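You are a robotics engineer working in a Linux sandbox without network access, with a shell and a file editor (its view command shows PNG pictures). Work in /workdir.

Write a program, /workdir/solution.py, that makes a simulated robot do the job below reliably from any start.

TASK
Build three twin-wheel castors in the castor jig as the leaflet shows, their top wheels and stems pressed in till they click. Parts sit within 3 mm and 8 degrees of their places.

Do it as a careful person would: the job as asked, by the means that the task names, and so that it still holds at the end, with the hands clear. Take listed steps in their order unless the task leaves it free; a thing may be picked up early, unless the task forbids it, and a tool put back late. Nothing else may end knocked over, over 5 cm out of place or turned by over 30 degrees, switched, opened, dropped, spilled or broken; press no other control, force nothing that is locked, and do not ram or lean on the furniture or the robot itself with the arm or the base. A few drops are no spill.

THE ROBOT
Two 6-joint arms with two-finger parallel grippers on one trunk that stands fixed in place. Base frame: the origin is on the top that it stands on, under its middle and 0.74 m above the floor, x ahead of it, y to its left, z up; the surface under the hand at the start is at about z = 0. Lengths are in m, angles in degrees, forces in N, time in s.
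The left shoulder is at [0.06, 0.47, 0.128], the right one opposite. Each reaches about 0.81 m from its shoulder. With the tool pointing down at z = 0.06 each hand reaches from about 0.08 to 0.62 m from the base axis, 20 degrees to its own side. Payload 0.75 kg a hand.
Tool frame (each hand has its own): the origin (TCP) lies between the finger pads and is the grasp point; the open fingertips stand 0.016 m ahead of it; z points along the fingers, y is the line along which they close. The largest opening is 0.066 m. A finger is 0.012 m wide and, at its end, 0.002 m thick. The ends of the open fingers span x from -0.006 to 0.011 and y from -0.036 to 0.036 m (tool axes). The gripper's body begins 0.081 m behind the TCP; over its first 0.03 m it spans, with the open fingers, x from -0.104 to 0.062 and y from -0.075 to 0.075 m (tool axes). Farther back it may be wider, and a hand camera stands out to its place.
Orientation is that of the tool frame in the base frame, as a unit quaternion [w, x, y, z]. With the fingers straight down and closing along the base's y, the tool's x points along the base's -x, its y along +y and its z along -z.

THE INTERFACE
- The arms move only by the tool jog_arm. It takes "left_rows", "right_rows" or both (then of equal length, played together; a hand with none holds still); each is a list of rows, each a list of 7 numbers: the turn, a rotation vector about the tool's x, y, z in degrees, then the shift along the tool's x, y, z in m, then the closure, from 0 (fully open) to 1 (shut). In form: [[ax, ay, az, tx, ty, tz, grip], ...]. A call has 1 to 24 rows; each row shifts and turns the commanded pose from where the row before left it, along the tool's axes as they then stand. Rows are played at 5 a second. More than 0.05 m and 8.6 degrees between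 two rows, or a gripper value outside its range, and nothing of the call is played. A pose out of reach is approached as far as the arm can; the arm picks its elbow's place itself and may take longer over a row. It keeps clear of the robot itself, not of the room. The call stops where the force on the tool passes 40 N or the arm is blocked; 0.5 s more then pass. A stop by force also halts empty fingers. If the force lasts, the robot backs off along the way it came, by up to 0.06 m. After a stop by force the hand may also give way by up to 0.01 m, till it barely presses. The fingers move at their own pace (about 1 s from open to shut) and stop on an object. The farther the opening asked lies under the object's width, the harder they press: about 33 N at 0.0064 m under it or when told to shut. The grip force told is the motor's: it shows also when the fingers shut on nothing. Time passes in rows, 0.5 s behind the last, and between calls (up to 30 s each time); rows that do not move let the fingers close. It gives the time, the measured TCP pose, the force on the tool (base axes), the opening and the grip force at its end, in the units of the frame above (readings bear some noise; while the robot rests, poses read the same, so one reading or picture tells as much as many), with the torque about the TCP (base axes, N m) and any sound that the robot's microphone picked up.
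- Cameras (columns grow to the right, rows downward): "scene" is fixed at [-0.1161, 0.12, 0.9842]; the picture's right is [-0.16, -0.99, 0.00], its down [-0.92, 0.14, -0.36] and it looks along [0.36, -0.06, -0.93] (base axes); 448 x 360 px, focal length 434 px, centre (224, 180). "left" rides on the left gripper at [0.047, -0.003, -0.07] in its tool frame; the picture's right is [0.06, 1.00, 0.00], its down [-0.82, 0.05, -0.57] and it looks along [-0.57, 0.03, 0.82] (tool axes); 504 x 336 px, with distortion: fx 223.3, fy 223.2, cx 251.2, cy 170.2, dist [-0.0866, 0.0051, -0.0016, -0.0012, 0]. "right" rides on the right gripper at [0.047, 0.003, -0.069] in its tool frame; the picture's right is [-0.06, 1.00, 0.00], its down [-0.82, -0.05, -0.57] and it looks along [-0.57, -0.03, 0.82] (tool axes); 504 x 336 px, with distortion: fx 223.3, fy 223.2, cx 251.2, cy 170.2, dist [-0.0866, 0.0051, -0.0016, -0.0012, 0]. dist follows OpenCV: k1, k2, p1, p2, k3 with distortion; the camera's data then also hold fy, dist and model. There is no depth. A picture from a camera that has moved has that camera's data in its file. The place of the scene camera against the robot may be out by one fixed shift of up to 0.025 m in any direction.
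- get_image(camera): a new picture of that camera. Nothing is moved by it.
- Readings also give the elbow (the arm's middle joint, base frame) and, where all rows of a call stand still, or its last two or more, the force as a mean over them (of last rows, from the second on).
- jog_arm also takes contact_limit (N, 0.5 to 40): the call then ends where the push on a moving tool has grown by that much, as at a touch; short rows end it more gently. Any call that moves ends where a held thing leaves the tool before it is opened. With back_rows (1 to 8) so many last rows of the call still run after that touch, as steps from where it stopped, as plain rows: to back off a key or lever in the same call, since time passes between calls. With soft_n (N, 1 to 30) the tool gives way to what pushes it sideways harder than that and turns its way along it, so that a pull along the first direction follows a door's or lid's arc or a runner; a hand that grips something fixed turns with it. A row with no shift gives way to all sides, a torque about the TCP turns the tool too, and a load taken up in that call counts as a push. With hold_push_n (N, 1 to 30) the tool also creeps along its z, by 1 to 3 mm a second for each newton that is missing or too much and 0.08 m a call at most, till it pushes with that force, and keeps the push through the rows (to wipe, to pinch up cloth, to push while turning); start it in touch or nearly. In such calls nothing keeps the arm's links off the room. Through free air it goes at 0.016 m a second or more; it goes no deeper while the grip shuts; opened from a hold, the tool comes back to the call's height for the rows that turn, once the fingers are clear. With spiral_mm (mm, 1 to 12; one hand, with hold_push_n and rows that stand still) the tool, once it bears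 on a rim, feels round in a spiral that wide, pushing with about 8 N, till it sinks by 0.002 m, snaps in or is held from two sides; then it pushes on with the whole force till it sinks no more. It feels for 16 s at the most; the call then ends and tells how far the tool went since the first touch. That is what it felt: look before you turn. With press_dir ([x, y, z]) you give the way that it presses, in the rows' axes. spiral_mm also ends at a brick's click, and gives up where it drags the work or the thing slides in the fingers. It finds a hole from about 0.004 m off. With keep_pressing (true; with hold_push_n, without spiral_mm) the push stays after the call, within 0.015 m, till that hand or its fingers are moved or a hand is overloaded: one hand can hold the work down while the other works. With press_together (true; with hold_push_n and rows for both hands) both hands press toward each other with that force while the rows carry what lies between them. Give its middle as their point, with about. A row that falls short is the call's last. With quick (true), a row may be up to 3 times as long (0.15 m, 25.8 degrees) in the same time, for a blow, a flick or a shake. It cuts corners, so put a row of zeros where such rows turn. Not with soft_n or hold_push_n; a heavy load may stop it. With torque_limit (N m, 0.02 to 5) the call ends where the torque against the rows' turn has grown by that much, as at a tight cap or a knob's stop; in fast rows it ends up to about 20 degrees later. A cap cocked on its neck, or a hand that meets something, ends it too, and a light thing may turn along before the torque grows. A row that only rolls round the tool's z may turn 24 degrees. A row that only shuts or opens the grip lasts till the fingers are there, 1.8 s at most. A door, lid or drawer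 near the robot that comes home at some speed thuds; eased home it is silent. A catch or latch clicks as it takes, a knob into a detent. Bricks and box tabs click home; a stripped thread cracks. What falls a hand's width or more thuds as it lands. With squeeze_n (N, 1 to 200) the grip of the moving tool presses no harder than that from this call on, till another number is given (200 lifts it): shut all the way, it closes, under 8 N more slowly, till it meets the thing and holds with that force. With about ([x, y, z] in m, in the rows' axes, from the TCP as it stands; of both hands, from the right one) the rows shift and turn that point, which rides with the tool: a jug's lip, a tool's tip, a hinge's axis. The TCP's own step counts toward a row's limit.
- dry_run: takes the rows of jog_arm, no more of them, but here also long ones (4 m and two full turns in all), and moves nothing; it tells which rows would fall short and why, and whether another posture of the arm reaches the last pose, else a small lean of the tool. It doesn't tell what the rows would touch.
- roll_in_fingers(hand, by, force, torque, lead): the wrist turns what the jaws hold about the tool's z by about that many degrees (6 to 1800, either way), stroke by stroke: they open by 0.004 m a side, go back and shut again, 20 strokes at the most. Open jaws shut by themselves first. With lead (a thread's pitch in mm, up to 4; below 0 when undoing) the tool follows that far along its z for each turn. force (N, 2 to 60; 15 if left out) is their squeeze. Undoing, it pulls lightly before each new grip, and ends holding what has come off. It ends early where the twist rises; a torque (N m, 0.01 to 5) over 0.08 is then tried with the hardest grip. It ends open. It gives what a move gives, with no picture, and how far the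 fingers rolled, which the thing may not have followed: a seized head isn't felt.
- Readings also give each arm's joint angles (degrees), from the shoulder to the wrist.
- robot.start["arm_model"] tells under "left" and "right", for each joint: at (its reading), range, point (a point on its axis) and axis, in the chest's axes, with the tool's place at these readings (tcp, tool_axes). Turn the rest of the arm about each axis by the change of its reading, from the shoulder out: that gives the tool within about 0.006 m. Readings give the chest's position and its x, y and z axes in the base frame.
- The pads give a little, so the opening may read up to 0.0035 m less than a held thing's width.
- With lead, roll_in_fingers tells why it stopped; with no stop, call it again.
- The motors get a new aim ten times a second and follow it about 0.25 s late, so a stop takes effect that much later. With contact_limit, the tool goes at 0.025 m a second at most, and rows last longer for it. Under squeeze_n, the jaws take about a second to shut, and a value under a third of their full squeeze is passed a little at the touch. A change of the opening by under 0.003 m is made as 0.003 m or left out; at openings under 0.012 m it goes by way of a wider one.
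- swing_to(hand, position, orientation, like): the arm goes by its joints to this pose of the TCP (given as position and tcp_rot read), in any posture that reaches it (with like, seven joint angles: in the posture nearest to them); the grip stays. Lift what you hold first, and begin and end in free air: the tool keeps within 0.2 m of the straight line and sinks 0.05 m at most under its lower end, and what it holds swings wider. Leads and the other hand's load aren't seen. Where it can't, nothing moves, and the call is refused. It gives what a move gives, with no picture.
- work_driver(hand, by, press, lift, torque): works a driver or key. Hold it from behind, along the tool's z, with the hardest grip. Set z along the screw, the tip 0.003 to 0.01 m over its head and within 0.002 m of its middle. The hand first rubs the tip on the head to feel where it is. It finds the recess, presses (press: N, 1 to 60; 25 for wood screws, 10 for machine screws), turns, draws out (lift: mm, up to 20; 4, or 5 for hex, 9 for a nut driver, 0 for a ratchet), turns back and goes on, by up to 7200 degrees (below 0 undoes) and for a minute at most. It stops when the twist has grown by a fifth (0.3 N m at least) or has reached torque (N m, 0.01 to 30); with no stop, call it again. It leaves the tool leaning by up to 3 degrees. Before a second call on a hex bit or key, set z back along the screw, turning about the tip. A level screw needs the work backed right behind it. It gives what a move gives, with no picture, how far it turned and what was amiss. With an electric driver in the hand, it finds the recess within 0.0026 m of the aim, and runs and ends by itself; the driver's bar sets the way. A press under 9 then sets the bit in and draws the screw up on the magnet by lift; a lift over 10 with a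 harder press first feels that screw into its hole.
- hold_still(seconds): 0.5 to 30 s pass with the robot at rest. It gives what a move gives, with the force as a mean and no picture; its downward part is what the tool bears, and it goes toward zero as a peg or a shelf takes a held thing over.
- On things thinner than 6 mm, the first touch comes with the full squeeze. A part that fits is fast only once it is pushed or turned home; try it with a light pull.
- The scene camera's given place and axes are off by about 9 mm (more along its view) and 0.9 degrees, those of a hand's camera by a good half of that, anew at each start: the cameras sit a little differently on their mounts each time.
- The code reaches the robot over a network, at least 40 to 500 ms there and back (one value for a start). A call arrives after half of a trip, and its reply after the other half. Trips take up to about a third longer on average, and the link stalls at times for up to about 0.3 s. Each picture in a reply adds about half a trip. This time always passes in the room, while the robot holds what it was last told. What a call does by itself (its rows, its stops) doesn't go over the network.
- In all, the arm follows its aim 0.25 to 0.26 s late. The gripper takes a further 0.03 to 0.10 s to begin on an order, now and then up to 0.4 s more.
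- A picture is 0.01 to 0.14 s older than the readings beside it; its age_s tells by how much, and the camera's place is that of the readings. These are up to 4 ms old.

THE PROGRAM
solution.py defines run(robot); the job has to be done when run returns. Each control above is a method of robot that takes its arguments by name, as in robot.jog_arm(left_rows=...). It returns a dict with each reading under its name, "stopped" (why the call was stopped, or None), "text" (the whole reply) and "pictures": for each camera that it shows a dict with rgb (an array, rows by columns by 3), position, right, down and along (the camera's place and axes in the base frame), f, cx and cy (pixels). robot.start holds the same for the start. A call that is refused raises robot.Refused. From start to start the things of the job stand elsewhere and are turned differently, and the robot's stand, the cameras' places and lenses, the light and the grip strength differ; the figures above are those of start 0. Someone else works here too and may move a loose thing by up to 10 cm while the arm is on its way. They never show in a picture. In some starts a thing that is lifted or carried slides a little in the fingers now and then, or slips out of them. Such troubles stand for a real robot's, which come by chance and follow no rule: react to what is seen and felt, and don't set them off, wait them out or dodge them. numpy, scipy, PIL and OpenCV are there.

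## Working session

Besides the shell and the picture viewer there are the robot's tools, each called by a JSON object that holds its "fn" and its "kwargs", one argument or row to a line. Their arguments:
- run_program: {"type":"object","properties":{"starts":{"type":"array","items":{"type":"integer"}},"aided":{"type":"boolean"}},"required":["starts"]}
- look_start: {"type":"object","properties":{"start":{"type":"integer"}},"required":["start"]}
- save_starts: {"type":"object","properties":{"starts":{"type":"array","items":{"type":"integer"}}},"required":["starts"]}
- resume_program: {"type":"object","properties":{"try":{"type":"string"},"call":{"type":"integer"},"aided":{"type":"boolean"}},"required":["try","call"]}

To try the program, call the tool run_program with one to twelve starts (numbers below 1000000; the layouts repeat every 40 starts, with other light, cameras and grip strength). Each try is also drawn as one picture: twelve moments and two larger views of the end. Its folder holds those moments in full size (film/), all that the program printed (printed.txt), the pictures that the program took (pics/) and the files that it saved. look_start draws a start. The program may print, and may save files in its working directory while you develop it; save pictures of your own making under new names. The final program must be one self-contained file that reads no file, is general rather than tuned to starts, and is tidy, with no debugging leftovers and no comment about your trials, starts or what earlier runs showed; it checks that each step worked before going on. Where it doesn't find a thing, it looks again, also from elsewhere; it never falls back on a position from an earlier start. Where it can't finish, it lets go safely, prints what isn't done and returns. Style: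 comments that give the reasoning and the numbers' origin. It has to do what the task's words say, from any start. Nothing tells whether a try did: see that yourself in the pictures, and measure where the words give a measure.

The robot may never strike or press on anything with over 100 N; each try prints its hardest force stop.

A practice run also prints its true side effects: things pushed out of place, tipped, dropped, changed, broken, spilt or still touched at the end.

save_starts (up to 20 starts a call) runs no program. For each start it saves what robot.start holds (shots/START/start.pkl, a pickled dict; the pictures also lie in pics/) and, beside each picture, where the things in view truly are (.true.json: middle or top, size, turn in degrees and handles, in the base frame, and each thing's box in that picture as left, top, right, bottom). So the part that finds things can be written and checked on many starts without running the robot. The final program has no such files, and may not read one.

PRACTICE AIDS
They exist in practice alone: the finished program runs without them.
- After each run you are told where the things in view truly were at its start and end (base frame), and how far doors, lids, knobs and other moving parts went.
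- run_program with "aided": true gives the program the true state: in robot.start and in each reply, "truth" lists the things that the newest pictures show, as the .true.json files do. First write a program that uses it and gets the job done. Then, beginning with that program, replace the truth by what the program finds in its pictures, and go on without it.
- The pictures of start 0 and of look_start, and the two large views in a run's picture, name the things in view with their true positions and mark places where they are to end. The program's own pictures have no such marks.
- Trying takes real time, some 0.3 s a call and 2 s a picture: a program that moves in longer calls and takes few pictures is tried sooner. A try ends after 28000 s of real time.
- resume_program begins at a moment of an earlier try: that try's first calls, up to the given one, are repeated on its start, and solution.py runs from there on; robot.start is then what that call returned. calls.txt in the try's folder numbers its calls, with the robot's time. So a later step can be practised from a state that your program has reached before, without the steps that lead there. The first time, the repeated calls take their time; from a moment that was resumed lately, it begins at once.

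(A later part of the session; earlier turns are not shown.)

```bash
cd /workdir && cat src/h_*.py src/i_*.py
```

```text
# ---------------------------------------------------------------------------------------------
# Moving an arm
# ---------------------------------------------------------------------------------------------

ROW_GRAIN = spread(.1, .01)                       # the robot rounds each row to this
STIFFNESS = np.array([80, 265, 220, 50, 55, 25])  # N m per radian, from the joints' lag under a known push
WAIST_TORQUE = 10                                 # N m; at a lag of over 8 degrees the robot calls the arm blocked


class Setback(Exception):
    """A step has not worked; it may be tried again."""


def hand_pose(tips, yaw=0, lean=0):
    """The tool's pose with its fingertips at a point, its camera looking along `yaw`, and leaning that way."""
    rotation = turn(Z * yaw) @ turn(-Y * lean) @ DOWN
    return pose(np.asarray(tips) - rotation @ TIPS, rotation)


class Arm(ArmModel):
    """Moves an arm whose joints hang behind their commands by their load and their friction."""

    def __init__(self, robot, side, world):
        super().__init__(side, world.belief)
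        self.robot, self.world = robot, world
        self.read(robot.start)
        self.command, self.closure = self.reading, 0
        self.trim = np.zeros(6)  # what the joints need beyond their usual lead, in about this posture
        self.held, self.heard = None, ""

    def look(self):
        look = Look(self.world, self, self.robot.get_image(camera=self.side)["pictures"][self.side])
        if self.world.jig:
            look.take_in()
        return look

    def lead(self, joints, directions):
        """How far each command has to lie from where its joint is to stop; with no direction, to rest unstrained."""
        load = weight_levers(joints)[1]
        droop = np.array([0, .15 + .92 * load, .55, 0, 0, 0]) * DEG
        friction = np.array([.3, .22 + .44 * load, .48, .12, .15, .3]) * DEG
        return directions * friction - droop + self.trim

    def aim(self, joints, directions=np.zeros(6)):
        return shifted(chain(joints + self.lead(joints, directions))[2], self.shoulder)

    def play(self, commands, **options):
        """Sends commanded poses as rows."""
        rows = []
        for command in commands:
            step = change_between(self.command, command)
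            count = int(max(np.linalg.norm(step[:3]) / .045, np.linalg.norm(step[3:]) / (8.4 * DEG))) + 1
            for left in range(count, 0, -1):
                step = np.round(change_between(self.command, command) / left / ROW_GRAIN) * ROW_GRAIN
                rows.append([*map(float, step[3:] / DEG), *map(float, step[:3]), self.closure])
                self.command = changed(self.command, step)
        for first in range(0, len(rows), 24):
            self.reply = self.robot.jog_arm(**{self.side + "_rows": rows[first:first + 24]}, **options)
            self.read(self.reply)
            self.heard += str(self.reply.get("heard") or "")
            if self.reply["stopped"]:
                self.command = self.reading  # the robot does the same at a stop
                break
        if self.held and self.opening < self.held.grasp.width - 5 * MM:
            thing, self.held = self.held, None
            self.world.lose(thing)
            raise Setback(f"the {thing.kind.name} has slipped from the fingers")

    def swing(self, tool):
        """Goes by the joints, in free air. It also sets the commanded pose, which rows only change."""
        self.command = self.aim(self.joints_for(tool))
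        *vector, w = Rotation.from_matrix(self.command[:3, :3]).as_quat().tolist()
        self.read(self.robot.swing_to(hand=self.side, position=self.command[:3, 3].tolist(), orientation=[w, *vector]))

    def line(self, start, end, step):
        """Poses on a straight line. The hand turns the way that keeps the wrist's roll within its range."""
        def parts(tool):
            lean = turn_onto(-Z, tool[:3, 2])
            waist = heading(tool[:3, 3] - LINKS[2] * tool[:3, 2] - self.shoulder)
            return np.r_[tool[:3, 3], turn_vector(lean), waist + wrapped(heading(-lean.T @ tool[:3, 0]) - waist)]

        first, last = parts(start), parts(end)
        count = int(max(np.linalg.norm((last - first)[:3]) / step, np.linalg.norm((last - first)[3:]) / (7 * DEG))) + 1
        return [pose(between[:3], turn(between[3:6]) @ turn(Z * between[6]) @ DOWN)
                for between in np.linspace(first, last, count + 1)[1:]]

    def drive(self, path):
        """Leads each joint along a path by its friction, and then lets it rest, so that it doesn't creep on."""
        commands, directions, before = [], np.zeros(6), self.joints
        self.trim *= np.exp(-2 * np.linalg.norm(path[-1] - before))
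        for joints in path:
            directions = np.clip(directions + (joints - before) / (.02 * DEG), -1, 1)
            commands.append(self.aim(joints, directions))
            before = joints
        self.play(commands + commands[-1:] * 2 + [self.aim(before)])
        stopped = self.reply["stopped"]
        if stopped:
            self.play([self.aim(self.joints)] * 5)  # time for the fingers to shut, if they are empty
            raise Setback(f"the {self.side} arm was {stopped}")

    def move(self, *tools, step=.035):
        corners = [self.tool(), *tools]
        path = [self.joints_for(tool) for pair in zip(corners, corners[1:]) for tool in self.line(*pair, step)]
        self.drive([joints for joints in path if np.isfinite(joints).all()] or [self.joints])

    def set_opening(self, opening):
        self.closure = float(np.clip(1 - opening / FULL_OPENING, 0, 1))
        self.play([self.command] * 3)

    def relax(self):
        self.play([self.aim(self.joints)] * 2)

    def error(self, target, point, joints=None):
        tool = self.tool(joints)
        return np.r_[apply(target, point) - apply(tool, point), turn_vector(target[:3, :3] @ tool[:3, :3].T)]

    def steer(self, target, tolerance, point, push=np.zeros(3)):
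        """One small move to a pose, judged at a point of the tool, there pushing with a force (N).

        Each start of a joint scatters by nearly a millimetre, so as few as possible are moved, and
        friction holds the others. Returns by how much each has fallen short.
        """
        miss = self.error(target, point)
        jacobian = np.stack([(miss - self.error(target, point, self.joints + nudge)) / 1e-5 for nudge in np.eye(6) * 1e-5], 1)
        if (abs(miss) > spread(20, 20)).any():
            raise Setback(f"the {self.side} hand is far from where it should be")
        weights = np.repeat([3, 1], 3) / tolerance
        choices = [[3, 4, *more] for count in range(5) for more in itertools.combinations((1, 0, 5, 2), count)]
        for moving in choices[-1:] if push.any() else choices:
            step = np.zeros(6)
            step[moving] = np.linalg.lstsq(jacobian[:, moving] * weights[:, None], miss * weights, rcond=None)[0]
            if (abs(miss - jacobian @ step) < .7 * tolerance).all():
                break
        wanted, strain = self.joints + step, push @ jacobian[:3] / STIFFNESS
        directions = np.clip((step + strain) / (np.array([.05, .05, .1, .2, .3, .2]) * DEG), -1, 1)
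        aims = solve_chain(shifted(self.command, -self.shoulder))
        aims = np.where(np.isfinite(aims), aims, self.joints)
        aims[moving] = (wanted + strain + self.lead(wanted, directions))[moving]
        self.play([shifted(chain(aims)[2], self.shoulder)] * 2)
        return (wanted - self.joints) * (step != 0)

    def settle(self, target, tolerance, point=TIPS):
        """Steers in free air till the pose is met, and learns from what is missed each time."""
        for _ in range(6):
            if (abs(self.error(target, point)) < tolerance).all():
                break
            self.trim += .3 * np.clip(self.steer(target, tolerance, point), -.5 * DEG, .5 * DEG)


# ---------------------------------------------------------------------------------------------
# Choosing the hand, the grasp and the way
# ---------------------------------------------------------------------------------------------

CARRY_HEIGHT = .08  # of a part's foot or of empty fingertips; a finished castor stands 59 mm high
SURVEY_HEIGHT = .29  # above the leaflet's top edge
LEANS = np.array([0, 10, 18, 25, 32, -12, -22]) * DEG
ALL_ROUND = np.arange(0, 360, 15) * DEG
RELAY_COST, NO_WAY = 4, 1000


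class Grasp:
    """The tool's pose in a part's frame. It holds as well after any of `spins` about the part's z."""

    def __init__(self, tool, width, spins, cost):
        self.tool, self.width, self.spins, self.cost = tool, width * MM, spins, cost
        self.opening = min(FULL_OPENING, self.width + 12 * MM)

    def on(self, part, spin):
        return part @ pose(rotation=turn(Z * spin)) @ self.tool


def upright_grasps(tips, width, yaws=(0,), spins=ALL_ROUND):
    return [Grasp(hand_pose((tips + 5 * abs(lean) * Z) * MM, yaw * DEG, lean), width, spins, abs(lean) * 2 + 10 * lean ** 2)
            for yaw in yaws for lean in LEANS]


def stem_grasp(along, past, width, cost, yaw=0):
    tool = inverse(pose(rotation=IN_RACK[:3, :3])) @ hand_pose(np.array([along, 0, -past]) * MM, yaw)
    return Grasp(tool, width, np.arange(-28, 29, 4) * DEG, cost)


GRASPS = {
    AXLE_WHEEL: upright_grasps((0, 0, 20), 8),  # by the pin, so that the fingers stay clear of the nest's ring
    BUSH: upright_grasps((0, 0, 4), 14),
    # Between the round guard and one of the two flats that lie opposite it.
    YOKE: upright_grasps((-2, -.2, 3.5), 55, (0, 180), [0]) + upright_grasps((-7.5, -1.5, 3.5), 40.4, (-79, 101), [0]),
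    SNAP_WHEEL: upright_grasps((0, 0, 3.5), 50),
    # Best by the collar, for the rack leaves no room behind it, and so far past the axis that it may slide a little.
    STEM: [stem_grasp(along, past, width, cost + yaw / 2, yaw) for yaw in (0, np.pi)
           for along, past, width, cost in ((-2.3, 8.9, 16, 0), (-1, 5, 16, 3), (-10, 3.5, 10.5, 6))],
}
BY_SHANK = stem_grasp(-10, 4, 10.5, 0)
# A bush that has toppled is taken with the hand leaning one way, and set down with it leaning the other.
RIGHTING = {BUSH: [Grasp(hand_pose(BUSH.middle, 0, lean * DEG) @ pose(Z * 2.5 * MM), 14, ALL_ROUND, abs(lean) / 10)
                   for lean in (-50, 60, 90, 120, 150)]}


def grasp_of(held):
    """The grasp as it truly is."""
    return Grasp(inverse(held.local.value), held.grasp.width / MM, held.grasp.spins, 0)


def hand_points(opening):
    """Points on the hand's skin in the tool's axes, and the room (m) that each wants around it."""
    half, points = opening / MM / 2, []
    for behind in (0, 4, 9, 15, 22, 30, 40, 52, 65):
        for x, y, side in itertools.product(np.linspace(-1.8 - .353 * behind, 8.2 + .21 * behind, 3 + behind // 15),
                                            (.1 * behind, 2.5 + .42 * behind), (-1, 1)):
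            points.append((x, side * (half + y), 16 - behind))
    points += itertools.product((0, 22), (-half - 38, -half - 20, half + 20, half + 38), (-27, -50))  # the fingers' slides
    points += itertools.product((30, 47, 64), (-20, 0, 20), (-65,))                                   # the camera
    points += itertools.product(np.linspace(-104, 62, 8), np.linspace(-75, 75, 7), (-81, -125))       # the body
    points += [(*spoke[:2] * 55, z) for spoke in Shape.spokes(10) for z in (-160, -200, -240)]        # the wrist
    points = np.array(points) * MM
    return points, .06 * (TIPS[2] - points[:, 2])


class Planner:
    def __init__(self, world, arms):
        self.world, self.arms = world, arms

    def clearance(self, tools, opening, ignore=(), held=None):
        """The least room (m) that the hand and what it holds have in any of these poses."""
        points, wanted = hand_points(opening)
        if held:
            load = apply(held.local.value, held.kind.corners)
            points, wanted = np.vstack([points, load]), np.r_[wanted, np.zeros(len(load))]
        points, wanted = np.vstack([apply(tool, points) for tool in tools]), np.tile(wanted, len(tools))
        room = [(points[:, 2] - wanted).min() * 4, (self.world.furniture.distances(points) - wanted).min()]
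        for thing in self.world.things:
            near = np.linalg.norm(points - thing.middle(), axis=1) < thing.kind.radius + .04
            if thing is not held and thing not in ignore and near.any():
                distances = thing.kind.shape.distances(apply(inverse(thing.pose()), points[near]))
                room.append((distances - wanted[near]).min() - (8 * MM if thing.kind is LEAFLET else 0))
        return min(room)

    def best_spin(self, arm, grasp, part, ignore=()):
        """The cost and the spin of the best way to have a grasp on a part at this pose, coming from above."""
        options = []
        for spin in grasp.spins:
            tool = grasp.on(part, spin)
            raised = shifted(tool, Z * max(.02, CARRY_HEIGHT - part[2, 3]))
            if arm.reaches(raised) and arm.reaches(tool):
                joints = arm.joints_for(tool)
                stretch = max(0, 55 * DEG - joints[2])  # a stretched arm has the most friction
                options.append((6 * stretch ** 2 + .25 * joints[5] ** 2 + 3 * (1 + tool[2, 2]), spin, tool, raised))
        best = np.inf, None
        for cost, spin, tool, raised in sorted(options, key=lambda option: option[0]):
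            if cost > best[0]:
                break
            room = self.clearance([tool, shifted(tool, Z * .015), raised], grasp.opening, ignore)
            cost += 4 * max(0, 1 - room / (9 * MM)) ** 2
            if room > MM and cost < best[0]:
                best = cost, spin
        return best

    def route(self, arm, target):
        """The corners of the lowest way to a pose, up, across and down, that has room and is within reach."""
        start, routes = arm.tool(), []
        hub = np.array([.2, .2 * arm.sign, 0])  # between the leaflet, the mast and the arm's own foot
        for height, by_hub in itertools.product((0, .1, .125, .17, .24, .33), (False, True)):
            corners = [shifted(tool, Z * max(0, height - tool[2, 3])) for tool in (start, target)]
            if by_hub:
                corners.insert(1, pose(hub + Z * corners[0][2, 3], turn(-Z * arm.sign) @ DOWN))
            across = [tool for pair in zip(corners, corners[1:]) for tool in arm.line(*pair, .015)]
            if all(np.isfinite(arm.joints_for(tool)).all() for tool in corners + across):
                opening = max(arm.opening, FULL_OPENING * (1 - arm.closure))
                routes.append((self.clearance(across, opening, held=arm.held), corners + [target]))
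                if routes[-1][0] > 12 * MM:
                    break
        return max(routes, key=lambda route: route[0])[1] if routes else [target]

    def ways(self, kind, frame, ignore):
        """The cost of each hand and grasp for a part at a pose."""
        grasps = RIGHTING[kind] if kind in RIGHTING and frame[2, 2] < .7 else GRASPS[kind]
        return {(arm, grasp): grasp.cost / 2 + self.best_spin(arm, grasp, frame, ignore)[0] for arm in self.arms for grasp in grasps}

    def choose(self, kind, castors):
        """The part to fetch next, its castor, the hand and the grasp.

        The parts are shared out among the castors so that as few as possible need setting down on the way.
        """
        things = self.world.loose(kind)
        placing = {castor: self.ways(kind, castor.goal(kind), castor.nearby(kind)) for castor in castors}
        plans = {}
        for thing in things:
            taking = self.ways(kind, thing.pose(), [thing])
            for castor, costs in placing.items():
                relay = RELAY_COST + min(costs.values())
                totals = {way: taking[way] + min(costs.get(way, relay), relay) for way in taking}
                way = min(totals, key=totals.get)
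                plans[thing, castor] = min(totals[way], NO_WAY), thing, castor, *way
        count = min(len(things), len(castors))
        shares = [[plans[pair] for pair in zip(some_things, some_castors)] for some_things in itertools.permutations(things, count)
                  for some_castors in itertools.combinations(castors, count)]
        cost, *plan = min(min(shares, key=lambda share: sum(plan[0] for plan in share)), key=lambda plan: plan[0])
        if cost >= NO_WAY:
            for thing in things:
                self.world.lose(thing)  # so that they are looked for anew
            raise Setback(f"no {kind.name} can be taken where it lies")
        return plan

    def spin_to_fit(self, arm, castor):
        """How a hand is to turn what it holds for a castor; None if it had better set it down to be taken anew."""
        kind, ignore = arm.held.kind, castor.nearby(arm.held.kind) + [arm.held]
        cost, spin = self.best_spin(arm, grasp_of(arm.held), castor.goal(kind), ignore)
        return spin if cost < RELAY_COST or cost < RELAY_COST + 1 + min(self.ways(kind, castor.goal(kind), ignore).values()) else None

    def views(self, place, row, heights, yaws):
        """Hands and poses in which a place shows at a row of the picture (in focal lengths from its middle)."""
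        arms = sorted(self.arms, key=lambda arm: np.linalg.norm(place - arm.shoulder))
        for height, arm, lean, yaw in itertools.product(heights, arms, (0, 18, -18), yaws):
            tool = hand_pose(Z * height, yaw * DEG, lean * DEG)
            camera = tool @ arm.mount.value
            ray = camera[:3, :3] @ [0, row, 1]
            tool = shifted(tool, (place - camera[:3, 3] + ray * (camera[2, 3] - place[2]) / ray[2]) * [1, 1, 0])
            if arm.reaches(tool) and self.clearance([tool, shifted(tool, Z * .03)], FULL_OPENING) > .012:
                yield arm, tool

    def views_round(self, place):
        """Strips across a place, as the fingers leave them in view, that show all within 0.1 m of it."""
        views = [next(self.views(place, -.53, [SURVEY_HEIGHT], (yaw, yaw + 180)), None) for yaw in (0, 90, 45, 135)]
        return list(filter(None, views))

    def close_views(self, place):
        """Between the open fingers, from four sides."""
        heights = np.r_[max(.05, place[2] + .035) + np.array([0, .03, .08]), SURVEY_HEIGHT]
        views = [next(self.views(place, -.12, heights, yaw + np.array([0, 30, -30])), None) for yaw in (0, 90, 180, 270)]
        return list(filter(None, views))

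    def free_spots(self, kind):
        """Places on the table with room for a part and for the fingers around it."""
        spots = TABLE_GRID[::5, ::5][widened(self.world.paleness < 0, -3)[::5, ::5]]
        shapes = [(thing.kind.shape, thing.pose()) for thing in self.world.things if not isinstance(thing.carrier, Arm)]
        for shape, frame in shapes + [(self.world.furniture, pose())]:
            spots = spots[shape.distances(apply(inverse(frame), spots)) > kind.radius + 10 * MM]
        return spots * [1, 1, 0]

    def resting_place(self, arm, castor):
        """Where a hand is to set its part down so that it can then be taken to its castor: its rest, and its pose at release.

        The hand can lean by 30 degrees one way and 42 the other. A bush stands up by itself from a tilt of 40.
        """
        kind, grasp = arm.held.kind, grasp_of(arm.held)
        up = (kind.rests[-1] @ grasp.tool)[2]
        lean = np.arctan2(-up[0], -up[2])
        tilt = pose(kind.middle, turn(grasp.tool[:3, 1] * (lean - np.clip(lean, -30 * DEG, 42 * DEG)))) @ pose(-kind.middle)
        grasp.tool = tilt @ grasp.tool
        onward = self.ways(kind, castor.ideal(kind), castor.nearby(kind))
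        taker = min(onward, key=onward.get)[0]
        spots = self.free_spots(kind)
        reach = np.max([abs(np.linalg.norm((spots - hand.shoulder)[:, :2], axis=1) - .35) for hand in (arm, taker)], axis=0)
        best = np.inf, None, None
        for spot in spots[np.argsort(reach + .3 * np.linalg.norm(spots - [.25, 0, 0], axis=1))][:150]:
            for yaw in np.array([0, 35, -35]) * DEG if kind in (YOKE, STEM) else [0]:
                rest = pose(rotation=turn(Z * yaw)) @ kind.rests[-1]
                rest = shifted(rest, spot - apply(rest, kind.middle) * [1, 1, 0])
                cost, spin = self.best_spin(arm, grasp, shifted(rest, Z * 3 * MM), [arm.held])
                if cost < best[0]:
                    cost += min(way[1].cost / 2 + onward[way] + self.best_spin(*way, rest, [arm.held])[0]
                                for way in sorted(onward, key=onward.get)[:5]) - min(onward.values())
                    best = min(best, (cost, rest, spin), key=lambda option: option[0])
            if best[0] < 1.2:
                break
        _, rest, spin = best
        if rest is None:
            return None
        release = rest @ pose(rotation=turn(Z * spin)) @ tilt
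        lowest = min(apply(release, kind.corners)[:, 2].min(), apply(grasp.on(rest, spin), TIPS)[2] - MM)
        return rest, shifted(release, -Z * lowest)
```

```bash
cd /workdir && cat src/j_*.py
```

```text
# ---------------------------------------------------------------------------------------------
# The job
# ---------------------------------------------------------------------------------------------

# Fingertip x and y, and the camera's yaw and lean, for the left hand; the right one mirrors them. The fingers
# leave a strip of 0.18 m in view, and these strips cover what the arms reach. The yaws tell the wrist's errors.
SURVEY = [(.21, .10, 0, 0), (.25, .12, -90, 0), (.30, .15, -180, 0), (.25, .40, 0, 0), (.36, .28, 0, 0),
          (.13, .22, -180, 10), (.38, .03, 0, 5), (.42, .33, 0, 18)]
HOVER_HEIGHT = .055  # above any loose part


class Seat:
    """A part's place on the part that carries it, the way it comes from, how far out (mm) it first
    meets that part, and how far out it needs pressing."""

    def __init__(self, carrier, place, way, entry, free_till=0, patience=3):
        self.carrier, self.place, self.way, self.patience = carrier, place, way, patience
        self.entry, self.free_till = entry * MM, free_till * MM


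SEATS = {  # in the leaflet's order
    AXLE_WHEEL: Seat(JIG, pose(Z * PLATE_TOP), Z, 6.5),
    BUSH: Seat(AXLE_WHEEL, pose(Z * 14.8 * MM), Z, 27),
    YOKE: Seat(AXLE_WHEEL, pose(Z * 14.8 * MM), Z, 16.5),
    SNAP_WHEEL: Seat(AXLE_WHEEL, pose(Z * 31.6 * MM), Z, 10.5, 1.2),
    STEM: Seat(YOKE, pose(np.array([-40.5, 18, 8]) * MM, IN_RACK[:3, :3]), -X, 18, 5.5, patience=1),
}
MOST_STEPS = 24  # in a row, with no further part fitted


class Castor:
    """A nest and what has been built in it. `parts` also has a stem that lies in its socket unpressed."""

    def __init__(self, name, jig, offset):
        self.name, self.offset, self.parts, self.done = name, offset, {JIG: jig}, set()
        self.unchecked = False

    def witness(self):
        """The uppermost part, whose pose tells for all. A clicked wheel or stem goes where the yoke goes."""
        kinds = (YOKE, JIG) if SNAP_WHEEL in self.parts else (YOKE, BUSH, AXLE_WHEEL, JIG)
        return next(self.parts[kind] for kind in kinds if kind in self.parts)

    def in_place(self, thing):
        """The task allows 3 mm and 8 degrees, and the measurement may err by another millimetre."""
        return thing.kind.agree(thing.pose(), self.ideal(thing.kind), 4 * MM, 8 * DEG)

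    def take_out(self, kind):
        del self.parts[kind]
        self.done.discard(kind)

    def local(self, kind):
        return shifted(SEATS[kind].place, Y * self.offset * (kind is AXLE_WHEEL))

    def goal(self, kind):
        return self.parts[SEATS[kind].carrier].pose() @ self.local(kind)

    def ideal(self, kind):
        """The part's pose if all that carries it stood in the middle of its play."""
        return self.parts[JIG].pose() if kind is JIG else self.ideal(SEATS[kind].carrier) @ self.local(kind)

    def way(self, kind):
        return self.parts[SEATS[kind].carrier].pose()[:3, :3] @ SEATS[kind].way

    def nearby(self, kind):
        """What the fingers have to come close to in fitting a part."""
        return [thing for thing in self.parts.values() if thing.kind is not JIG or kind is STEM]


def sagging_stem(gap):
    """How an unpressed stem lies on its yoke: tail down, as far as the socket's 1.5 mm of play lets it."""
    inside = SEATS[STEM].entry - gap
    pivot = pose(Z * (STEM.height - inside / 2))
    return shifted(SEATS[STEM].place, -X * gap) @ pivot @ pose(rotation=turn(-Y * 1.5 * MM / inside)) @ inverse(pivot)


def tolerance(kind, aside, along, way=Z):
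    """How closely a hand is steered (mm). The turn of a round part about its axis hardly matters."""
    way = abs(way).round()
    return spread(aside + (along - aside) * way, 1 + 3 * way * (kind.symmetric and (kind is not STEM or way[0] != 0)))


class Insertion:
    """The last stretch of a held part's way. `goal` gives the part's pose at its end as it is now believed to be."""

    def __init__(self, arm, goal, way, spin):
        self.arm, self.thing, self.goal, self.way, self.spin = arm, arm.held, goal, way, spin
        self.aside = np.zeros(3)

    def tool(self, gap):
        return shifted(grasp_of(self.thing).on(self.goal(), self.spin), self.way * gap + self.aside)

    def nose(self):
        """The point of the part that enters first, in the tool's axes."""
        return apply(self.thing.local.value, Z * self.thing.kind.height * (self.thing.kind is STEM))

    def offset(self):
        return -self.arm.error(self.tool(0), self.nose())[:3]

    def gap(self):
        return self.offset() @ self.way

    def line_up(self, gap):
        self.arm.settle(self.tool(gap), tolerance(self.thing.kind, .8, 1.5, self.way), self.nose())

    def step_to(self, gap, push):
        self.arm.steer(self.tool(gap), tolerance(self.thing.kind, .5, 1, self.way), self.nose(), push)

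    def slide(self, end, patience=3, caught=np.inf):
        """Moves the part in by steps till its gap is `end` or it sticks under a light push.

        Before the gap `caught` it must not stray by more than the chamfers take up, or it would shove the castor.
        """
        stalls = 0
        for _ in range(16):
            before = self.gap()
            self.step_to(before - np.clip(before - end + 1.5 * MM, 2 * MM, 5.5 * MM), -self.way * 1.5 * stalls)
            stalls = stalls + 1 if before - self.gap() < MM else 0
            astray = self.gap() > caught and np.linalg.norm(np.cross(self.offset(), self.way)) > 2.1 * MM
            if self.gap() < end + (1.8 if stalls else .5) * MM or stalls > patience or astray:
                break

    def enter(self, seat):
        """A part that bears on a rim doesn't slide sideways in so soft an arm. So it is drawn back for each
        new aim: three times straight at the place, then all round it."""
        across = unit(np.cross(self.way, Y))
        for spoke in [0 * X] * 3 + list(Shape.spokes(5)):
            self.aside = 1.3 * MM * (spoke[0] * across + spoke[1] * Y)
            self.line_up(seat.entry + 3 * MM)
            self.slide(seat.free_till, seat.patience, max(seat.entry - 6 * MM, seat.entry / 2))
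            if self.gap() < .4 * seat.entry:
                self.aside = np.zeros(3)
                return True
            self.arm.relax()
            self.arm.move(self.tool(seat.entry + 4 * MM), step=5 * MM)
            if self.thing not in self.arm.look().measured:
                break
        return False

    def press(self, pushes):
        """Pushes harder by steps till the click is heard."""
        for push in pushes:
            self.step_to(self.gap() - MM, push)
            if "snap" in self.arm.heard or "click" in self.arm.heard:
                return True
            if self.arm.reply["stopped"]:
                break
        return False


class Job:
    def __init__(self, robot):
        self.world = World()
        self.arms = [Arm(robot, side, self.world) for side in ("left", "right")]
        self.planner = Planner(self.world, self.arms)
        self.castors = []
        self.tried = []  # the places that the present search has examined
        self.bound_for = self.taken_from = None  # of the part in hand

    def begin(self):
        for arm in self.arms:
            arm.swing(pose([*(.75 * arm.reading[:2, 3] + .25 * arm.shoulder[:2]), SURVEY_HEIGHT + .02], DOWN))
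            arm.move(self.parking(arm))
        self.world.calibrate([sighting for arm in self.arms for sighting in self.sight_jig(arm)])
        for arm in self.arms[::-1]:
            for tool in self.survey(arm)[3:]:
                if self.world.leaflet is None or any(len(self.world.loose(kind)) < 3 for kind in SEATS):
                    self.look_from(arm, tool)
        for stem in self.world.loose(STEM):
            self.world.add_cradle(stem)
        for thing in self.world.things:
            thing.doubtful = False  # nothing has fallen yet
        self.castors = [Castor(name, self.world.jig, offset) for name, offset in zip(("left", "middle", "right"), NESTS)]

    def build(self):
        """Takes one step after another till nothing is missing and each castor has been seen in its place."""
        fewest, steps = np.inf, 0
        while self.missing() or any(castor.unchecked for castor in self.castors):
            steps = 1 if len(self.missing()) < fewest else steps + 1
            fewest = min(fewest, len(self.missing()))
            if steps > MOST_STEPS:
                raise Setback("the work does not get on")
            try:
                self.step()
            except Setback as setback:
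                print(f"Setback: {setback}.")

    def review(self):
        """Work on one castor may have disturbed another."""
        for castor in self.castors:
            castor.unchecked = True
        self.build()

    def missing(self):
        return [(kind, castor) for kind in SEATS for castor in self.castors if kind not in castor.done]

    def step(self):
        holder = next((arm for arm in self.arms if arm.held), None)
        unchecked = [castor for castor in self.castors if castor.unchecked]
        kind = next((kind for kind, _ in self.missing()), None)
        castors = [castor for other, castor in self.missing() if other is kind]
        unpressed = [castor for castor in castors if kind in castor.parts]
        if holder:
            ready = holder.held.kind is kind and not holder.held.askew
            spin = self.planner.spin_to_fit(holder, self.bound_for) if ready else None
            if spin is None:
                self.set_down(holder)
            else:
                self.fit(holder, self.bound_for, spin)
        elif unchecked:
            self.check(unchecked[0])
        elif unpressed:
            self.press_stem(unpressed[0])
        else:
            self.search(kind, len(castors))
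            thing, self.bound_for, arm, grasp = self.planner.choose(kind, castors)
            self.pick(arm, thing, grasp)

    def finish(self):
        for arm in sorted(self.arms, key=lambda arm: not arm.held):
            try:
                if arm.held:
                    self.set_down(arm)
                self.park(arm)
            except Setback as setback:
                print(f"Setback: {setback}.")
        if not self.castors:
            print("Not done: all three castors.")
        for kind, castor in self.missing():
            print(f"Not done: the {kind.name} of the {castor.name} castor.")

    # -- getting about and looking

    @staticmethod
    def parking(arm):
        return hand_pose([.26, .5 * arm.sign, SURVEY_HEIGHT])

    @staticmethod
    def survey(arm):
        return [hand_pose([x, y * arm.sign, SURVEY_HEIGHT], yaw * arm.sign * DEG, lean * DEG) for x, y, yaw, lean in SURVEY]

    def park(self, arm):
        if np.linalg.norm((arm.tool() - self.parking(arm))[:3, 3]) > .05:
            arm.move(*self.planner.route(arm, self.parking(arm)))

    def travel(self, arm, target):
        self.park(self.arms[arm is self.arms[0]])
        arm.move(*self.planner.route(arm, target))

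    def look_from(self, arm, tool):
        arm.closure = 0
        self.travel(arm, tool)
        return arm.look()

    def sight_jig(self, arm):
        sightings = []
        for tool in self.survey(arm):
            if len(sightings) < 3:
                look = self.look_from(arm, tool)
                fit = look.find_jig()
                sightings += [(look, fit)] if fit else []
        if not sightings:
            raise Setback(f"the {arm.side} hand's camera does not find the jig")
        return sightings

    def search(self, kind, count):
        """Looks till so many loose parts are known: where parts have gone missing, then all over the table."""
        def enough():
            for thing in self.world.loose(kind):
                if thing.doubtful and thing in self.world.things:
                    self.examine(thing)
            return sum(not thing.doubtful for thing in self.world.loose(kind)) >= count

        if enough():
            return
        views = [view for place in self.world.lost_at[:-3:-1] for view in self.planner.views_round(place)]
        for view in views + [(arm, tool) for arm in self.arms for tool in self.survey(arm)]:
            strays = sorted(self.look_from(*view).patches(kind), key=lambda patch: patch.borders_on(WOOD))
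            while not enough() and strays:
                place = strays.pop().place
                if all(np.linalg.norm(place - other) > .03 for other in self.tried):
                    self.tried.append(place)
                    self.world.add(kind, kind.placed(place, kind.rests[-1][:3, :3]), covariance_of(spread(5, 20)))
            if enough():
                break
        self.world.lost_at, self.tried = [], []
        if not self.world.loose(kind):
            raise Setback(f"no {kind.name} is to be found")

    def examine(self, thing):
        """Looks closely from all sides to tell how a part lies. A fitted one that shows in its place is left at that."""
        self.world.examined, looks = thing if thing.loose else None, []
        try:
            for view in self.planner.close_views(thing.middle()):
                looks.append(self.look_from(*view))
                if thing in looks[-1].measured:
                    return
        except Setback as setback:  # the hand is not to go there again
            print(f"Setback: {setback}.")
        self.world.examined = None
        frame = free_pose(thing, looks)
        if frame is None:
            self.world.lose(thing)
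            return
        rest = thing.kind.rest_near(frame)
        thing.doubtful, thing.askew, thing.evidence = False, rest is None, thing.evidence or int(thing.kind is not SNAP_WHEEL)
        if rest is None:
            self.world.seat(thing, None, frame, covariance_of(spread(1, 3)))
        else:
            self.world.seat(thing, None, rest, on_table(rest, 1.5, 3))

    def check(self, castor):
        """A part that has left its place becomes a loose part again. A yoke then carries what has clicked onto it."""
        thing, castor.unchecked = castor.witness(), False
        if thing.kind is JIG:
            return
        self.examine(thing)
        if thing not in self.world.things or not castor.in_place(thing):
            self.world.hand_to(thing, None, 0)
            thing.askew &= SNAP_WHEEL not in castor.parts
            castor.take_out(thing.kind)
            raise Setback(f"the {thing.kind.name} of the {castor.name} castor is not in its place")
        if thing.loose:
            self.seat(thing, castor, castor.local(thing.kind))

    # -- handling parts

    def pick(self, arm, thing, grasp):
        kind = thing.kind
        spin = self.planner.best_spin(arm, grasp, thing.pose(), [thing])[1]

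        def tool(raised=0):
            return shifted(grasp.on(thing.pose(), spin), Z * raised)

        def look(must_measure):
            thing.doubtful = thing not in arm.look().measured and must_measure
            if thing.doubtful or thing not in self.world.loose(kind):
                raise Setback(f"the {kind.name} is not where it was")

        over = apply(thing.pose(), kind.corners)[:, 2].max() + 3 * MM - apply(tool(), TIPS)[2]
        hover = max(HOVER_HEIGHT - apply(tool(), TIPS)[2], over + 8 * MM)
        arm.closure = 1 - grasp.opening / FULL_OPENING
        self.travel(arm, tool(hover))
        look(must_measure=True)
        if (self.planner.clearance([tool(), tool(.015)], grasp.opening, [thing]) < 0
                or not arm.reaches(tool(), 5 * DEG) or (abs(arm.error(tool(hover), TIPS)) > spread(20, 20)).any()):
            raise Setback(f"the {kind.name} has to be taken another way")
        arm.move(tool(over), step=.01)
        arm.settle(tool(over), tolerance(kind, 1.5, 4))
        if over > .017:
            arm.move(tool(4 * MM), step=6 * MM)
        arm.settle(tool(), tolerance(kind, 2, 3))
        look(must_measure=False)
        arm.settle(tool(), tolerance(kind, .6 if kind is STEM else 1, 1))
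        self.taken_from = thing.pose()
        if not self.shut_on(arm, thing, grasp, spin):
            thing.doubtful = True
            raise Setback(f"the fingers have not closed well on the {kind.name}")
        arm.look()  # against this picture a later slide in the fingers shows
        arm.move(shifted(arm.tool(), Z * .025), step=8 * MM)

    def shut_on(self, arm, thing, grasp, spin):
        arm.set_opening(0)
        if not -4.5 * MM < arm.opening - grasp.width < 1.5 * MM:  # the pads give by up to 3.5 mm
            arm.set_opening(grasp.opening)
            arm.move(shifted(arm.tool(), Z * .04), step=.01)
            return False
        self.world.hand_to(thing, arm, covariance_of(spread(.7, 1.5)))
        self.world.square_in_fingers(thing, inverse(grasp.on(pose(), spin)))
        arm.held, arm.heard, thing.grasp = thing, "", grasp
        return True

    def fit(self, arm, castor, spin):
        thing, kind, seat = arm.held, arm.held.kind, SEATS[arm.held.kind]
        insertion = Insertion(arm, lambda: castor.goal(kind), castor.way(kind), spin)
        clear = SEATS[BUSH if kind is YOKE else kind].entry + 10 * MM
        self.travel(arm, insertion.tool(clear))
        if (thing not in arm.look().measured or not arm.reaches(insertion.tool(0), 5 * DEG)
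                or (abs(arm.error(insertion.tool(clear), TIPS)) > spread(12, 12)).any()):
            thing.askew = True
            raise Setback(f"the {kind.name} has shifted in the fingers")
        if kind is YOKE:  # it passes the pin with 3 mm to spare before it meets the bush
            arm.settle(insertion.tool(clear - 8 * MM), tolerance(kind, 1.5, 3), insertion.nose())
        went_in = insertion.enter(seat)
        if went_in and kind is SNAP_WHEEL:  # push fits take 24 N at the most
            went_in = insertion.press(np.outer(range(4, 33, 4), -Z))
        if went_in and kind is STEM:  # and has not just pushed the yoke aside
            went_in = castor.parts[YOKE] in arm.look().measured
        if not went_in:
            thing.askew = True
            arm.relax()
            arm.move(insertion.tool(clear), step=5 * MM)
            raise Setback(f"the {kind.name} has not gone in")
        if kind is STEM:
            self.leave(arm, castor, sagging_stem(insertion.gap()))
        else:
            castor.done.add(kind)
            self.leave(arm, castor, castor.local(kind))

    def press_stem(self, castor):
        """Fingers on the collar meet the yoke before the stem is home, so it is pressed by its shank.

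        The nearer arm does it: the other's waist would give way farther than the robot allows.
        """
        stem = castor.parts[STEM]
        arm = min(self.arms, key=lambda arm: abs(stem.middle() - arm.shoulder)[1] + .1 * abs(stem.middle() - arm.tool()[:3, 3])[1])

        def tool(raised=0):
            return shifted(BY_SHANK.on(stem.pose(), 0), Z * raised)

        arm.closure = 1 - BY_SHANK.opening / FULL_OPENING
        self.travel(arm, tool(.025))
        arm.look()
        arm.settle(tool(.013), tolerance(STEM, 1.5, 3))
        arm.settle(tool(), tolerance(STEM, .8, 1.2, X))
        arm.look()
        castor.take_out(STEM)
        castor.unchecked = True
        if not self.shut_on(arm, stem, BY_SHANK, 0):
            self.world.lose(stem)
            raise Setback("the stem is not in its socket")
        # It is steered by the jig, not by the yoke, since its collar has to pass between the jig's posts.
        insertion = Insertion(arm, lambda: castor.ideal(STEM), -self.world.jig.pose()[:3, 0], 0)
        insertion.line_up(max(insertion.gap(), 3 * MM))
        # First straight, till the nose bears. A harder push would tip the castor over the nest's ring,
        # which lies 17 mm lower and 65 mm ahead, unless it aims at that ring.
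        hardest = min(28, WAIST_TORQUE / abs(stem.middle() - arm.shoulder)[1])
        if not insertion.press([*np.outer((1, 2, 4), X - .3 * Y), *np.outer(np.linspace(7, hardest, 11), X - .3 * Y - .27 * Z)]):
            self.leave(arm, castor, sagging_stem(2 * MM))
            raise Setback("the stem has not clicked")
        castor.done.add(STEM)
        gap = insertion.gap()
        insertion.step_to(gap, -3 * Z)
        insertion.line_up(gap + 2.5 * MM)  # back to the middle of the castor's play
        self.leave(arm, castor, castor.local(STEM))

    def seat(self, thing, castor, local):
        castor.parts[thing.kind] = thing
        self.world.seat(thing, castor.parts[SEATS[thing.kind].carrier], local, on_table(local, .4, 1.5 * (thing.kind is YOKE)))
        self.world.belief.loosen(castor.parts[AXLE_WHEEL].local, on_table(pose(), .4, 0))

    def leave(self, arm, castor, local):
        self.seat(arm.held, castor, local)
        castor.unchecked = True
        self.let_go(arm)
        castor.unchecked = castor.witness() not in arm.look().measured or not castor.in_place(castor.witness())

    def set_down(self, arm):
        thing = arm.held
        rest, release = self.planner.resting_place(arm, self.bound_for) or [self.taken_from] * 2
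        insertion = Insertion(arm, lambda: release, Z, 0)
        self.travel(arm, insertion.tool(HOVER_HEIGHT))
        arm.look()
        arm.move(insertion.tool(6 * MM), step=.01)
        insertion.slide(0)
        self.world.seat(thing, None, rest, on_table(rest, 2, 3))
        thing.doubtful = thing.askew or thing.kind is STEM  # it may topple or roll
        self.bound_for.unchecked = thing.askew
        self.let_go(arm)

    @staticmethod
    def let_go(arm):
        arm.held = None
        arm.relax()
        arm.set_opening(min(FULL_OPENING, arm.opening + 13 * MM))
        arm.move(shifted(arm.tool(), Z * .04), step=.01)


def run(robot):
    job = Job(robot)
    try:
        job.begin()
        job.build()
        job.review()
    except (Setback, robot.Refused) as trouble:
        print(f"Giving up: {trouble}.")
    finally:
        job.finish()
```

```bash
cd /workdir && cat devtail.py f1.py drop.py sm.sh ex.py exv.py sv.py ed.py r1.py
```

```text
import pickle,time,copy
np.set_printoptions(precision=2,suppress=True,linewidth=170)
class Rec:
    def __init__(s,robot): s.r=robot;s.start=robot.start;s.Refused=robot.Refused;s.log=[('start',{},{k:v for k,v in robot.start.items() if k!='pictures'})]
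    def __getattr__(s,name):
        if name.startswith('__'): raise AttributeError(name)
        def f(**k):
            r=getattr(s.r,name)(**k);q=dict(r)
            if q.get('pictures'): q['pictures']={c:{**p,'rgb':cv2.imencode('.png',p['rgb'])[1]} for c,p in q['pictures'].items()}
            s.log.append((name,k,q));return r
        return f
    def __getstate__(s): return {}
    def __setstate__(s,d): pass
def run(robot):
    rec=Rec(robot)
    try: main(rec)
    except Exception:
        import traceback;print(traceback.format_exc(),'\n'*3000)
    finally: pickle.dump(rec.log,open('log.pkl','wb'))
import io,zlib
def _glob(): 
    g={k:v for k,v in globals().items() if isinstance(v,Kind) or (isinstance(v,type) and v.__module__==Kind.__module__)}
    for k,v in list(g.items()):
        if isinstance(v,Kind): g[k+'.shape']=v.shape
    return g
def dumps(o):
    ids={id(v):k for k,v in _glob().items()};f=io.BytesIO()
    class P(pickle.Pickler):
        def persistent_id(s,x): return ids.get(id(x))
    P(f).dump(o);return zlib.compress(f.getvalue(),1)
def loads(b):
    g=_glob()
    class U(pickle.Unpickler):
        def persistent_load(s,k): return g[k]
    return U(io.BytesIO(zlib.decompress(b))).load()
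def checkpoint(job,name):
    n=len(job.arms[0].robot.log)-1;open('ck_%s.bin'%name,'wb').write(dumps(job));print('CHECKPOINT',name,'call',n+getattr(job,'base',0))
def restore(robot,path,call=0):
    job=loads(open(path,'rb').read());job.base=call
    for a in job.arms: a.robot=robot
    return job
_look=Arm.look
def look(self,*a,**k):
    n=len(self.robot.log);open('look_%04d.bin'%n,'wb').write(dumps(self));lk=_look(self,*a,**k);lk.n=n;return lk
Arm.look=look
def mm(T1,T2): return change_between(T1,T2)/spread(1,1)

_st=Arm.steer
def steer(self,target,tol,point,push=np.zeros(3)):
    r=_st(self,target,tol,point,push)
    if VERBOSE: print('    steer',len(self.robot.log)-1,(-self.error(target,point)/spread(1,1)).round(1),''.join(str(i) for i in range(6) if r[i]!=0),'push',round(np.linalg.norm(push)),self.reply[self.side+'_wrist_force'],'z %.1f x %.1f'%(apply(self.tool(),point)[2]/MM,apply(self.tool(),point)[0]/MM),self.reply.get('heard',''))
    return r
Arm.steer=steer;VERBOSE=True
_look2=Arm.look
def look2(self,*a,**k):
    L=self.held.local.value.copy() if self.held else None
    lk=_look2(self,*a,**k)
    print('  look',lk.n,self.side,' '.join(t.kind.name[:2]+('*' if t.carrier else '') for t in lk.measured),('held %s %.1f'%((np.r_[(self.held.local.value-L)[:3,3],turn_vector(self.held.local.value[:3,:3]@L[:3,:3].T)]/spread(1,1)).round(1),self.opening/MM)) if self.held else '')
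    return lk
Arm.look=look2
_ch=Planner.choose
def choose(self,kind,castors):
    t0=time.process_time();p=_ch(self,kind,castors);print('== plan',kind.name,p[0].pose()[:2,3]/MM,p[1].name,p[2].side,GRASPS[kind].index(p[3]) if p[3] in GRASPS[kind] else '?','%.1fs'%(time.process_time()-t0),'call',len(p[2].robot.log));return p
Planner.choose=choose

_sl=Insertion.slide
def slide(self,*a):
    _sl(self,*a)
    if self.gap()>.4*SEATS[self.thing.kind].entry: print('miss%.0f'%(self.gap()/MM))
Insertion.slide=slide

_ex=Job.examine
def examine(self,thing):
    n=len(self.arms[0].robot.log);seated=not thing.loose;_ex(self,thing);log=self.arms[0].robot.log
    if seated and not thing.loose and thing in self.world.things: print('chk%d'%sum(e[0]=='get_image' for e in log[n:]));return
    key={'axle wheel':'axle','top wheel':'snap'}.get(thing.kind.name,thing.kind.name)
    ts=[t for e in log[n:] for t in e[2].get('truth',[]) if key in t['name']];s=''
    if ts:
        t=min(ts,key=lambda t:np.linalg.norm(t['centre']-thing.middle()));s='/%d,z%d,e%.0f'%(t['tilt'],t['centre'][2]/MM,np.linalg.norm(t['centre']-thing.middle())/MM)
    print('EX@%d(%s%s)'%(n,('%.0f'%(np.arccos(np.clip(thing.pose()[2,2],-1,1))/DEG)+'a'*thing.askew) if thing in self.world.things else 'none',s))
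Job.examine=examine
_fp=free_pose
def free_pose(thing,looks):
    if looks: open('ex_%04d.bin'%looks[0].n,'wb').write(dumps((thing,[(l.world,l.arm,l.joints,l.n) for l in looks])))
    return _fp(thing,looks)
_sd=Job.set_down
def set_down(self,arm): print('T@%d'%len(arm.robot.log));_sd(self,arm)
Job.set_down=set_down
def main(robot):
    t0=time.time()
    job=Job(robot);job.begin()
    go(job,t0)
def go(job,t0):
    _a=Job.step;robot=job.arms[0].robot;robot.job=job
    def step(self):
        n=len(robot.log)-1+getattr(self,'base',0);m=self.missing()
        checkpoint(self,str(n));_a(self)
        if len(self.missing())<len(m): print('DONE',m[0][0].name,'real %.0f cpu %.0f sim %.0f'%(time.time()-t0,time.process_time(),max(a.reply['time_s'] for a in self.arms)))
    Job.step=step
    try: job.build();job.review()
    except Setback as s: print('GIVING UP',s)
    checkpoint(job,'end');job.finish()
    print('\n'*3000)

_f=Rec.__getattr__
def _ga(s,name):
    f=_f(s,name)
    if name!='jog_arm': return f
    def g(**k):
        d=s.__dict__;job=d.get('job');key=[x for x in k if x.endswith('rows')][0];rows=k[key]
        rng=d.setdefault('rng',np.random.default_rng(int(s.start['left_position'][0]*1e5)));n=d.setdefault('drops',{})
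        arm=job and job.arms[key[0]=='r']
        if job and arm.held and len(rows)>=10 and arm.held not in n and not arm.held.askew:
            kind=arm.held.kind;n[arm.held]=1
            if n.get(kind,0)<DROPS[kind][1] and rng.random()<DROPS[kind][0]:
                n[kind]=n.get(kind,0)+1;i=rng.integers(1,len(rows)-5);c=max(0,1-(arm.held.grasp.width+.008)/.066)
                print('DROP@%d'%len(s.log));f(**{key:[r if j<i else r[:6]+[c] for j,r in enumerate(rows)]})
                return f(**{key:[[0]*6+[1]]*5})
        return f(**k)
    return g
Rec.__getattr__=_ga
DROPS={AXLE_WHEEL:(.2,1),BUSH:(.7,2),YOKE:(.3,1),SNAP_WHEEL:(.3,1),STEM:(.7,2)}
#!/bin/bash
# short summary: plans are folded into one line
for r in "$@"; do for d in runs/$r*; do echo "## $d"; grep -v '^$' $d/printed.txt | grep -v '^    \|^  look\|^CHECK' | sed -E 's/^== plan (...)[a-z ]*\[.*\] (.)[a-z]* (.)[a-z]* ([0-9?]+) .*call ([0-9]+)/\1:\3\4>\2@\5/; s/^DONE.*sim ([0-9]+)/✓/; s/Setback: the //' | grep -v "^/nix\|File \"/nix\|scipy" | cut -c1-120 | tr '\n' ' '; echo; done; done
from viz import *
from viz import _logs
from multiprocessing import Pool
import time
def load(f):
    d=os.path.dirname(f);thing,ls=loads(open(f,'rb').read());L=[]
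    for w,a,j,n in ls:
        a.finger_looks=9;lk=Look(w,a,picture(d,n));lk.joints=j;lk.n=n;L.append(lk)
    log=getlog(d);key={'axle wheel':'axle','top wheel':'snap'}.get(thing.kind.name,thing.kind.name)
    st=np.mean([t['centre'] for t in getlog(sorted(glob.glob('runs/*_'+d.split('_')[-1]))[0] if 0 else d)[0][2]['truth'] if 'stem' in t['name']],0)
    jig=pose([round((st[0]+.068)/.005)*.005,round((st[1]+.2605)/.05)*.05,0]);G=w.jig.pose()@inverse(jig)
    ts=[t for e in log[ls[0][3]:ls[-1][3]+1] for t in e[2].get('truth',[]) if key in t['name']]
    t=min(ts,key=lambda t:np.linalg.norm(apply(G,t['centre'])-thing.middle())) if ts else None
    if t: t=dict(t,centre=apply(G,t['centre']))
    if t and np.linalg.norm(t['centre']-thing.middle())>.045: t=None
    return thing,L,t
def one(f):
    thing,L,t=load(f);t0=time.time();lib.INFO=[];fr=free_pose(thing,L);k=thing.kind
    return f,k.name,t and (t['tilt'],round(t['centre'][2]/MM)),None if fr is None else (round(np.arccos(np.clip(fr[2,2],-1,1))/DEG),t and round(np.linalg.norm(apply(fr,k.middle)-t['centre'])/MM,1)),lib.INFO,round(time.time()-t0)
import inspect
_s=inspect.getsource(lib.free_pose).replace('    return frames[-1] if','    INFO.extend([(round(m,2),round(np.arccos(np.clip(f[2,2],-1,1))/DEG)) for m,f in zip(merits,frames) if f is frames[-1] or not kind.agree(f,frames[-1],.004,.35)][-2:][::-1])\n    return frames[-1] if')
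exec(_s,vars(lib));free_pose=lib.free_pose
if __name__=='__main__':
    fs=[f for r in sys.argv[2:] for f in sorted(glob.glob(f'runs/{r}*/ex_*.bin')) if loads(open(f,'rb').read())[0].kind.name[0] in sys.argv[1]]
    for r in Pool(2).imap(one,fs): print(r[0].split('start')[1].replace('/ex_0',':')[:-4],r[1][:2],*[str(x).replace('np.float64','').replace('(','').replace(')','').replace(', ','/') for x in r[2:5]],end=' | ')
from ex import *
ims=[]
for a in sys.argv[1:]:
    dots=a[0]=='+';r,n=a.strip('+').split(':');thing,L,t=load(rundir(r)+'/ex_%04d.bin'%int(n));k=thing.kind;lib.INFO=[]
    fr=free_pose(thing,L) if dots else None
    if fr is None: fr=k.placed(t['centre'] if t else thing.middle(),np.eye(3));dots=False
    ims+=[label(crop(l,k,inverse(l.camera())@fr,thing,165,1.3,dots),'%s %s'%(n,t and t['tilt'])) for l in L]+[np.zeros((165,165,3),np.uint8)]*(4-len(L))
mont(ims,8,'v/a.png')
# offline replay of the opening survey
from viz import *
from viz import _logs
from multiprocessing import Pool
class FakeRobot:
    def __init__(s,d): s.start=getlog(d)[0][2]
def survey(d,upto=6):
    job=Job(FakeRobot(d));log=getlog(d);S=[];w=job.world;ns=looks(d);L=[]
    first=int([l for l in open(d+'/printed.txt') if l.startswith('== plan') or l.startswith('DROP')][0].split('call')[-1].split()[0].replace('DROP','40'))
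    for n in range(1,min(first,ns[upto-1]+1)):
        name,k,rep=log[n]
        if name=='get_image':
            a=job.arms[k['camera']=='right'];lk=Look(w,a,picture(d,n));L.append(lk)
            if not w.jig:
                f=lk.find_jig();S+=[(lk,f)] if f else []
                if len(S)==6: w.calibrate(S)
            else: lk.take_in()
        else: job.arms[(k.get('hand') or ('left' if 'left_rows' in k else 'right'))=='right'].read(rep)
    T=log[0][2].get('truth');_logs.clear()
    return job,L,T
RUNS=sorted(glob.glob('runs/02[3-6]*'))
def one(d):
    job,L,T=survey(d,16);w=job.world;t=[t for t in T if t['name']=='leaflet'][0]
    return d[-2:]+' %s %d %s'%(w.leaflet and ((w.leaflet.middle()-t['centre'])/MM).round()[:2].astype(int),len(L),''.join(str(len(w.loose(k))) for k in SEATS))
if __name__=='__main__':
    print(' | '.join(Pool(2).map(one,RUNS,1)))
def sub(p,a,b):
    p='/workdir/src/'+[f for f in __import__('os').listdir('/workdir/src') if f.startswith(p+'_')][0] if len(p)==1 else p
    s=open(p).read();assert a in s,(p,a);open(p,'w').write(s.replace(a,b,1))
def main(robot):
    job=restore(robot,'/workdir/runs/RUN/ck_CALL.bin',CALL)
    go(job,time.time())
```

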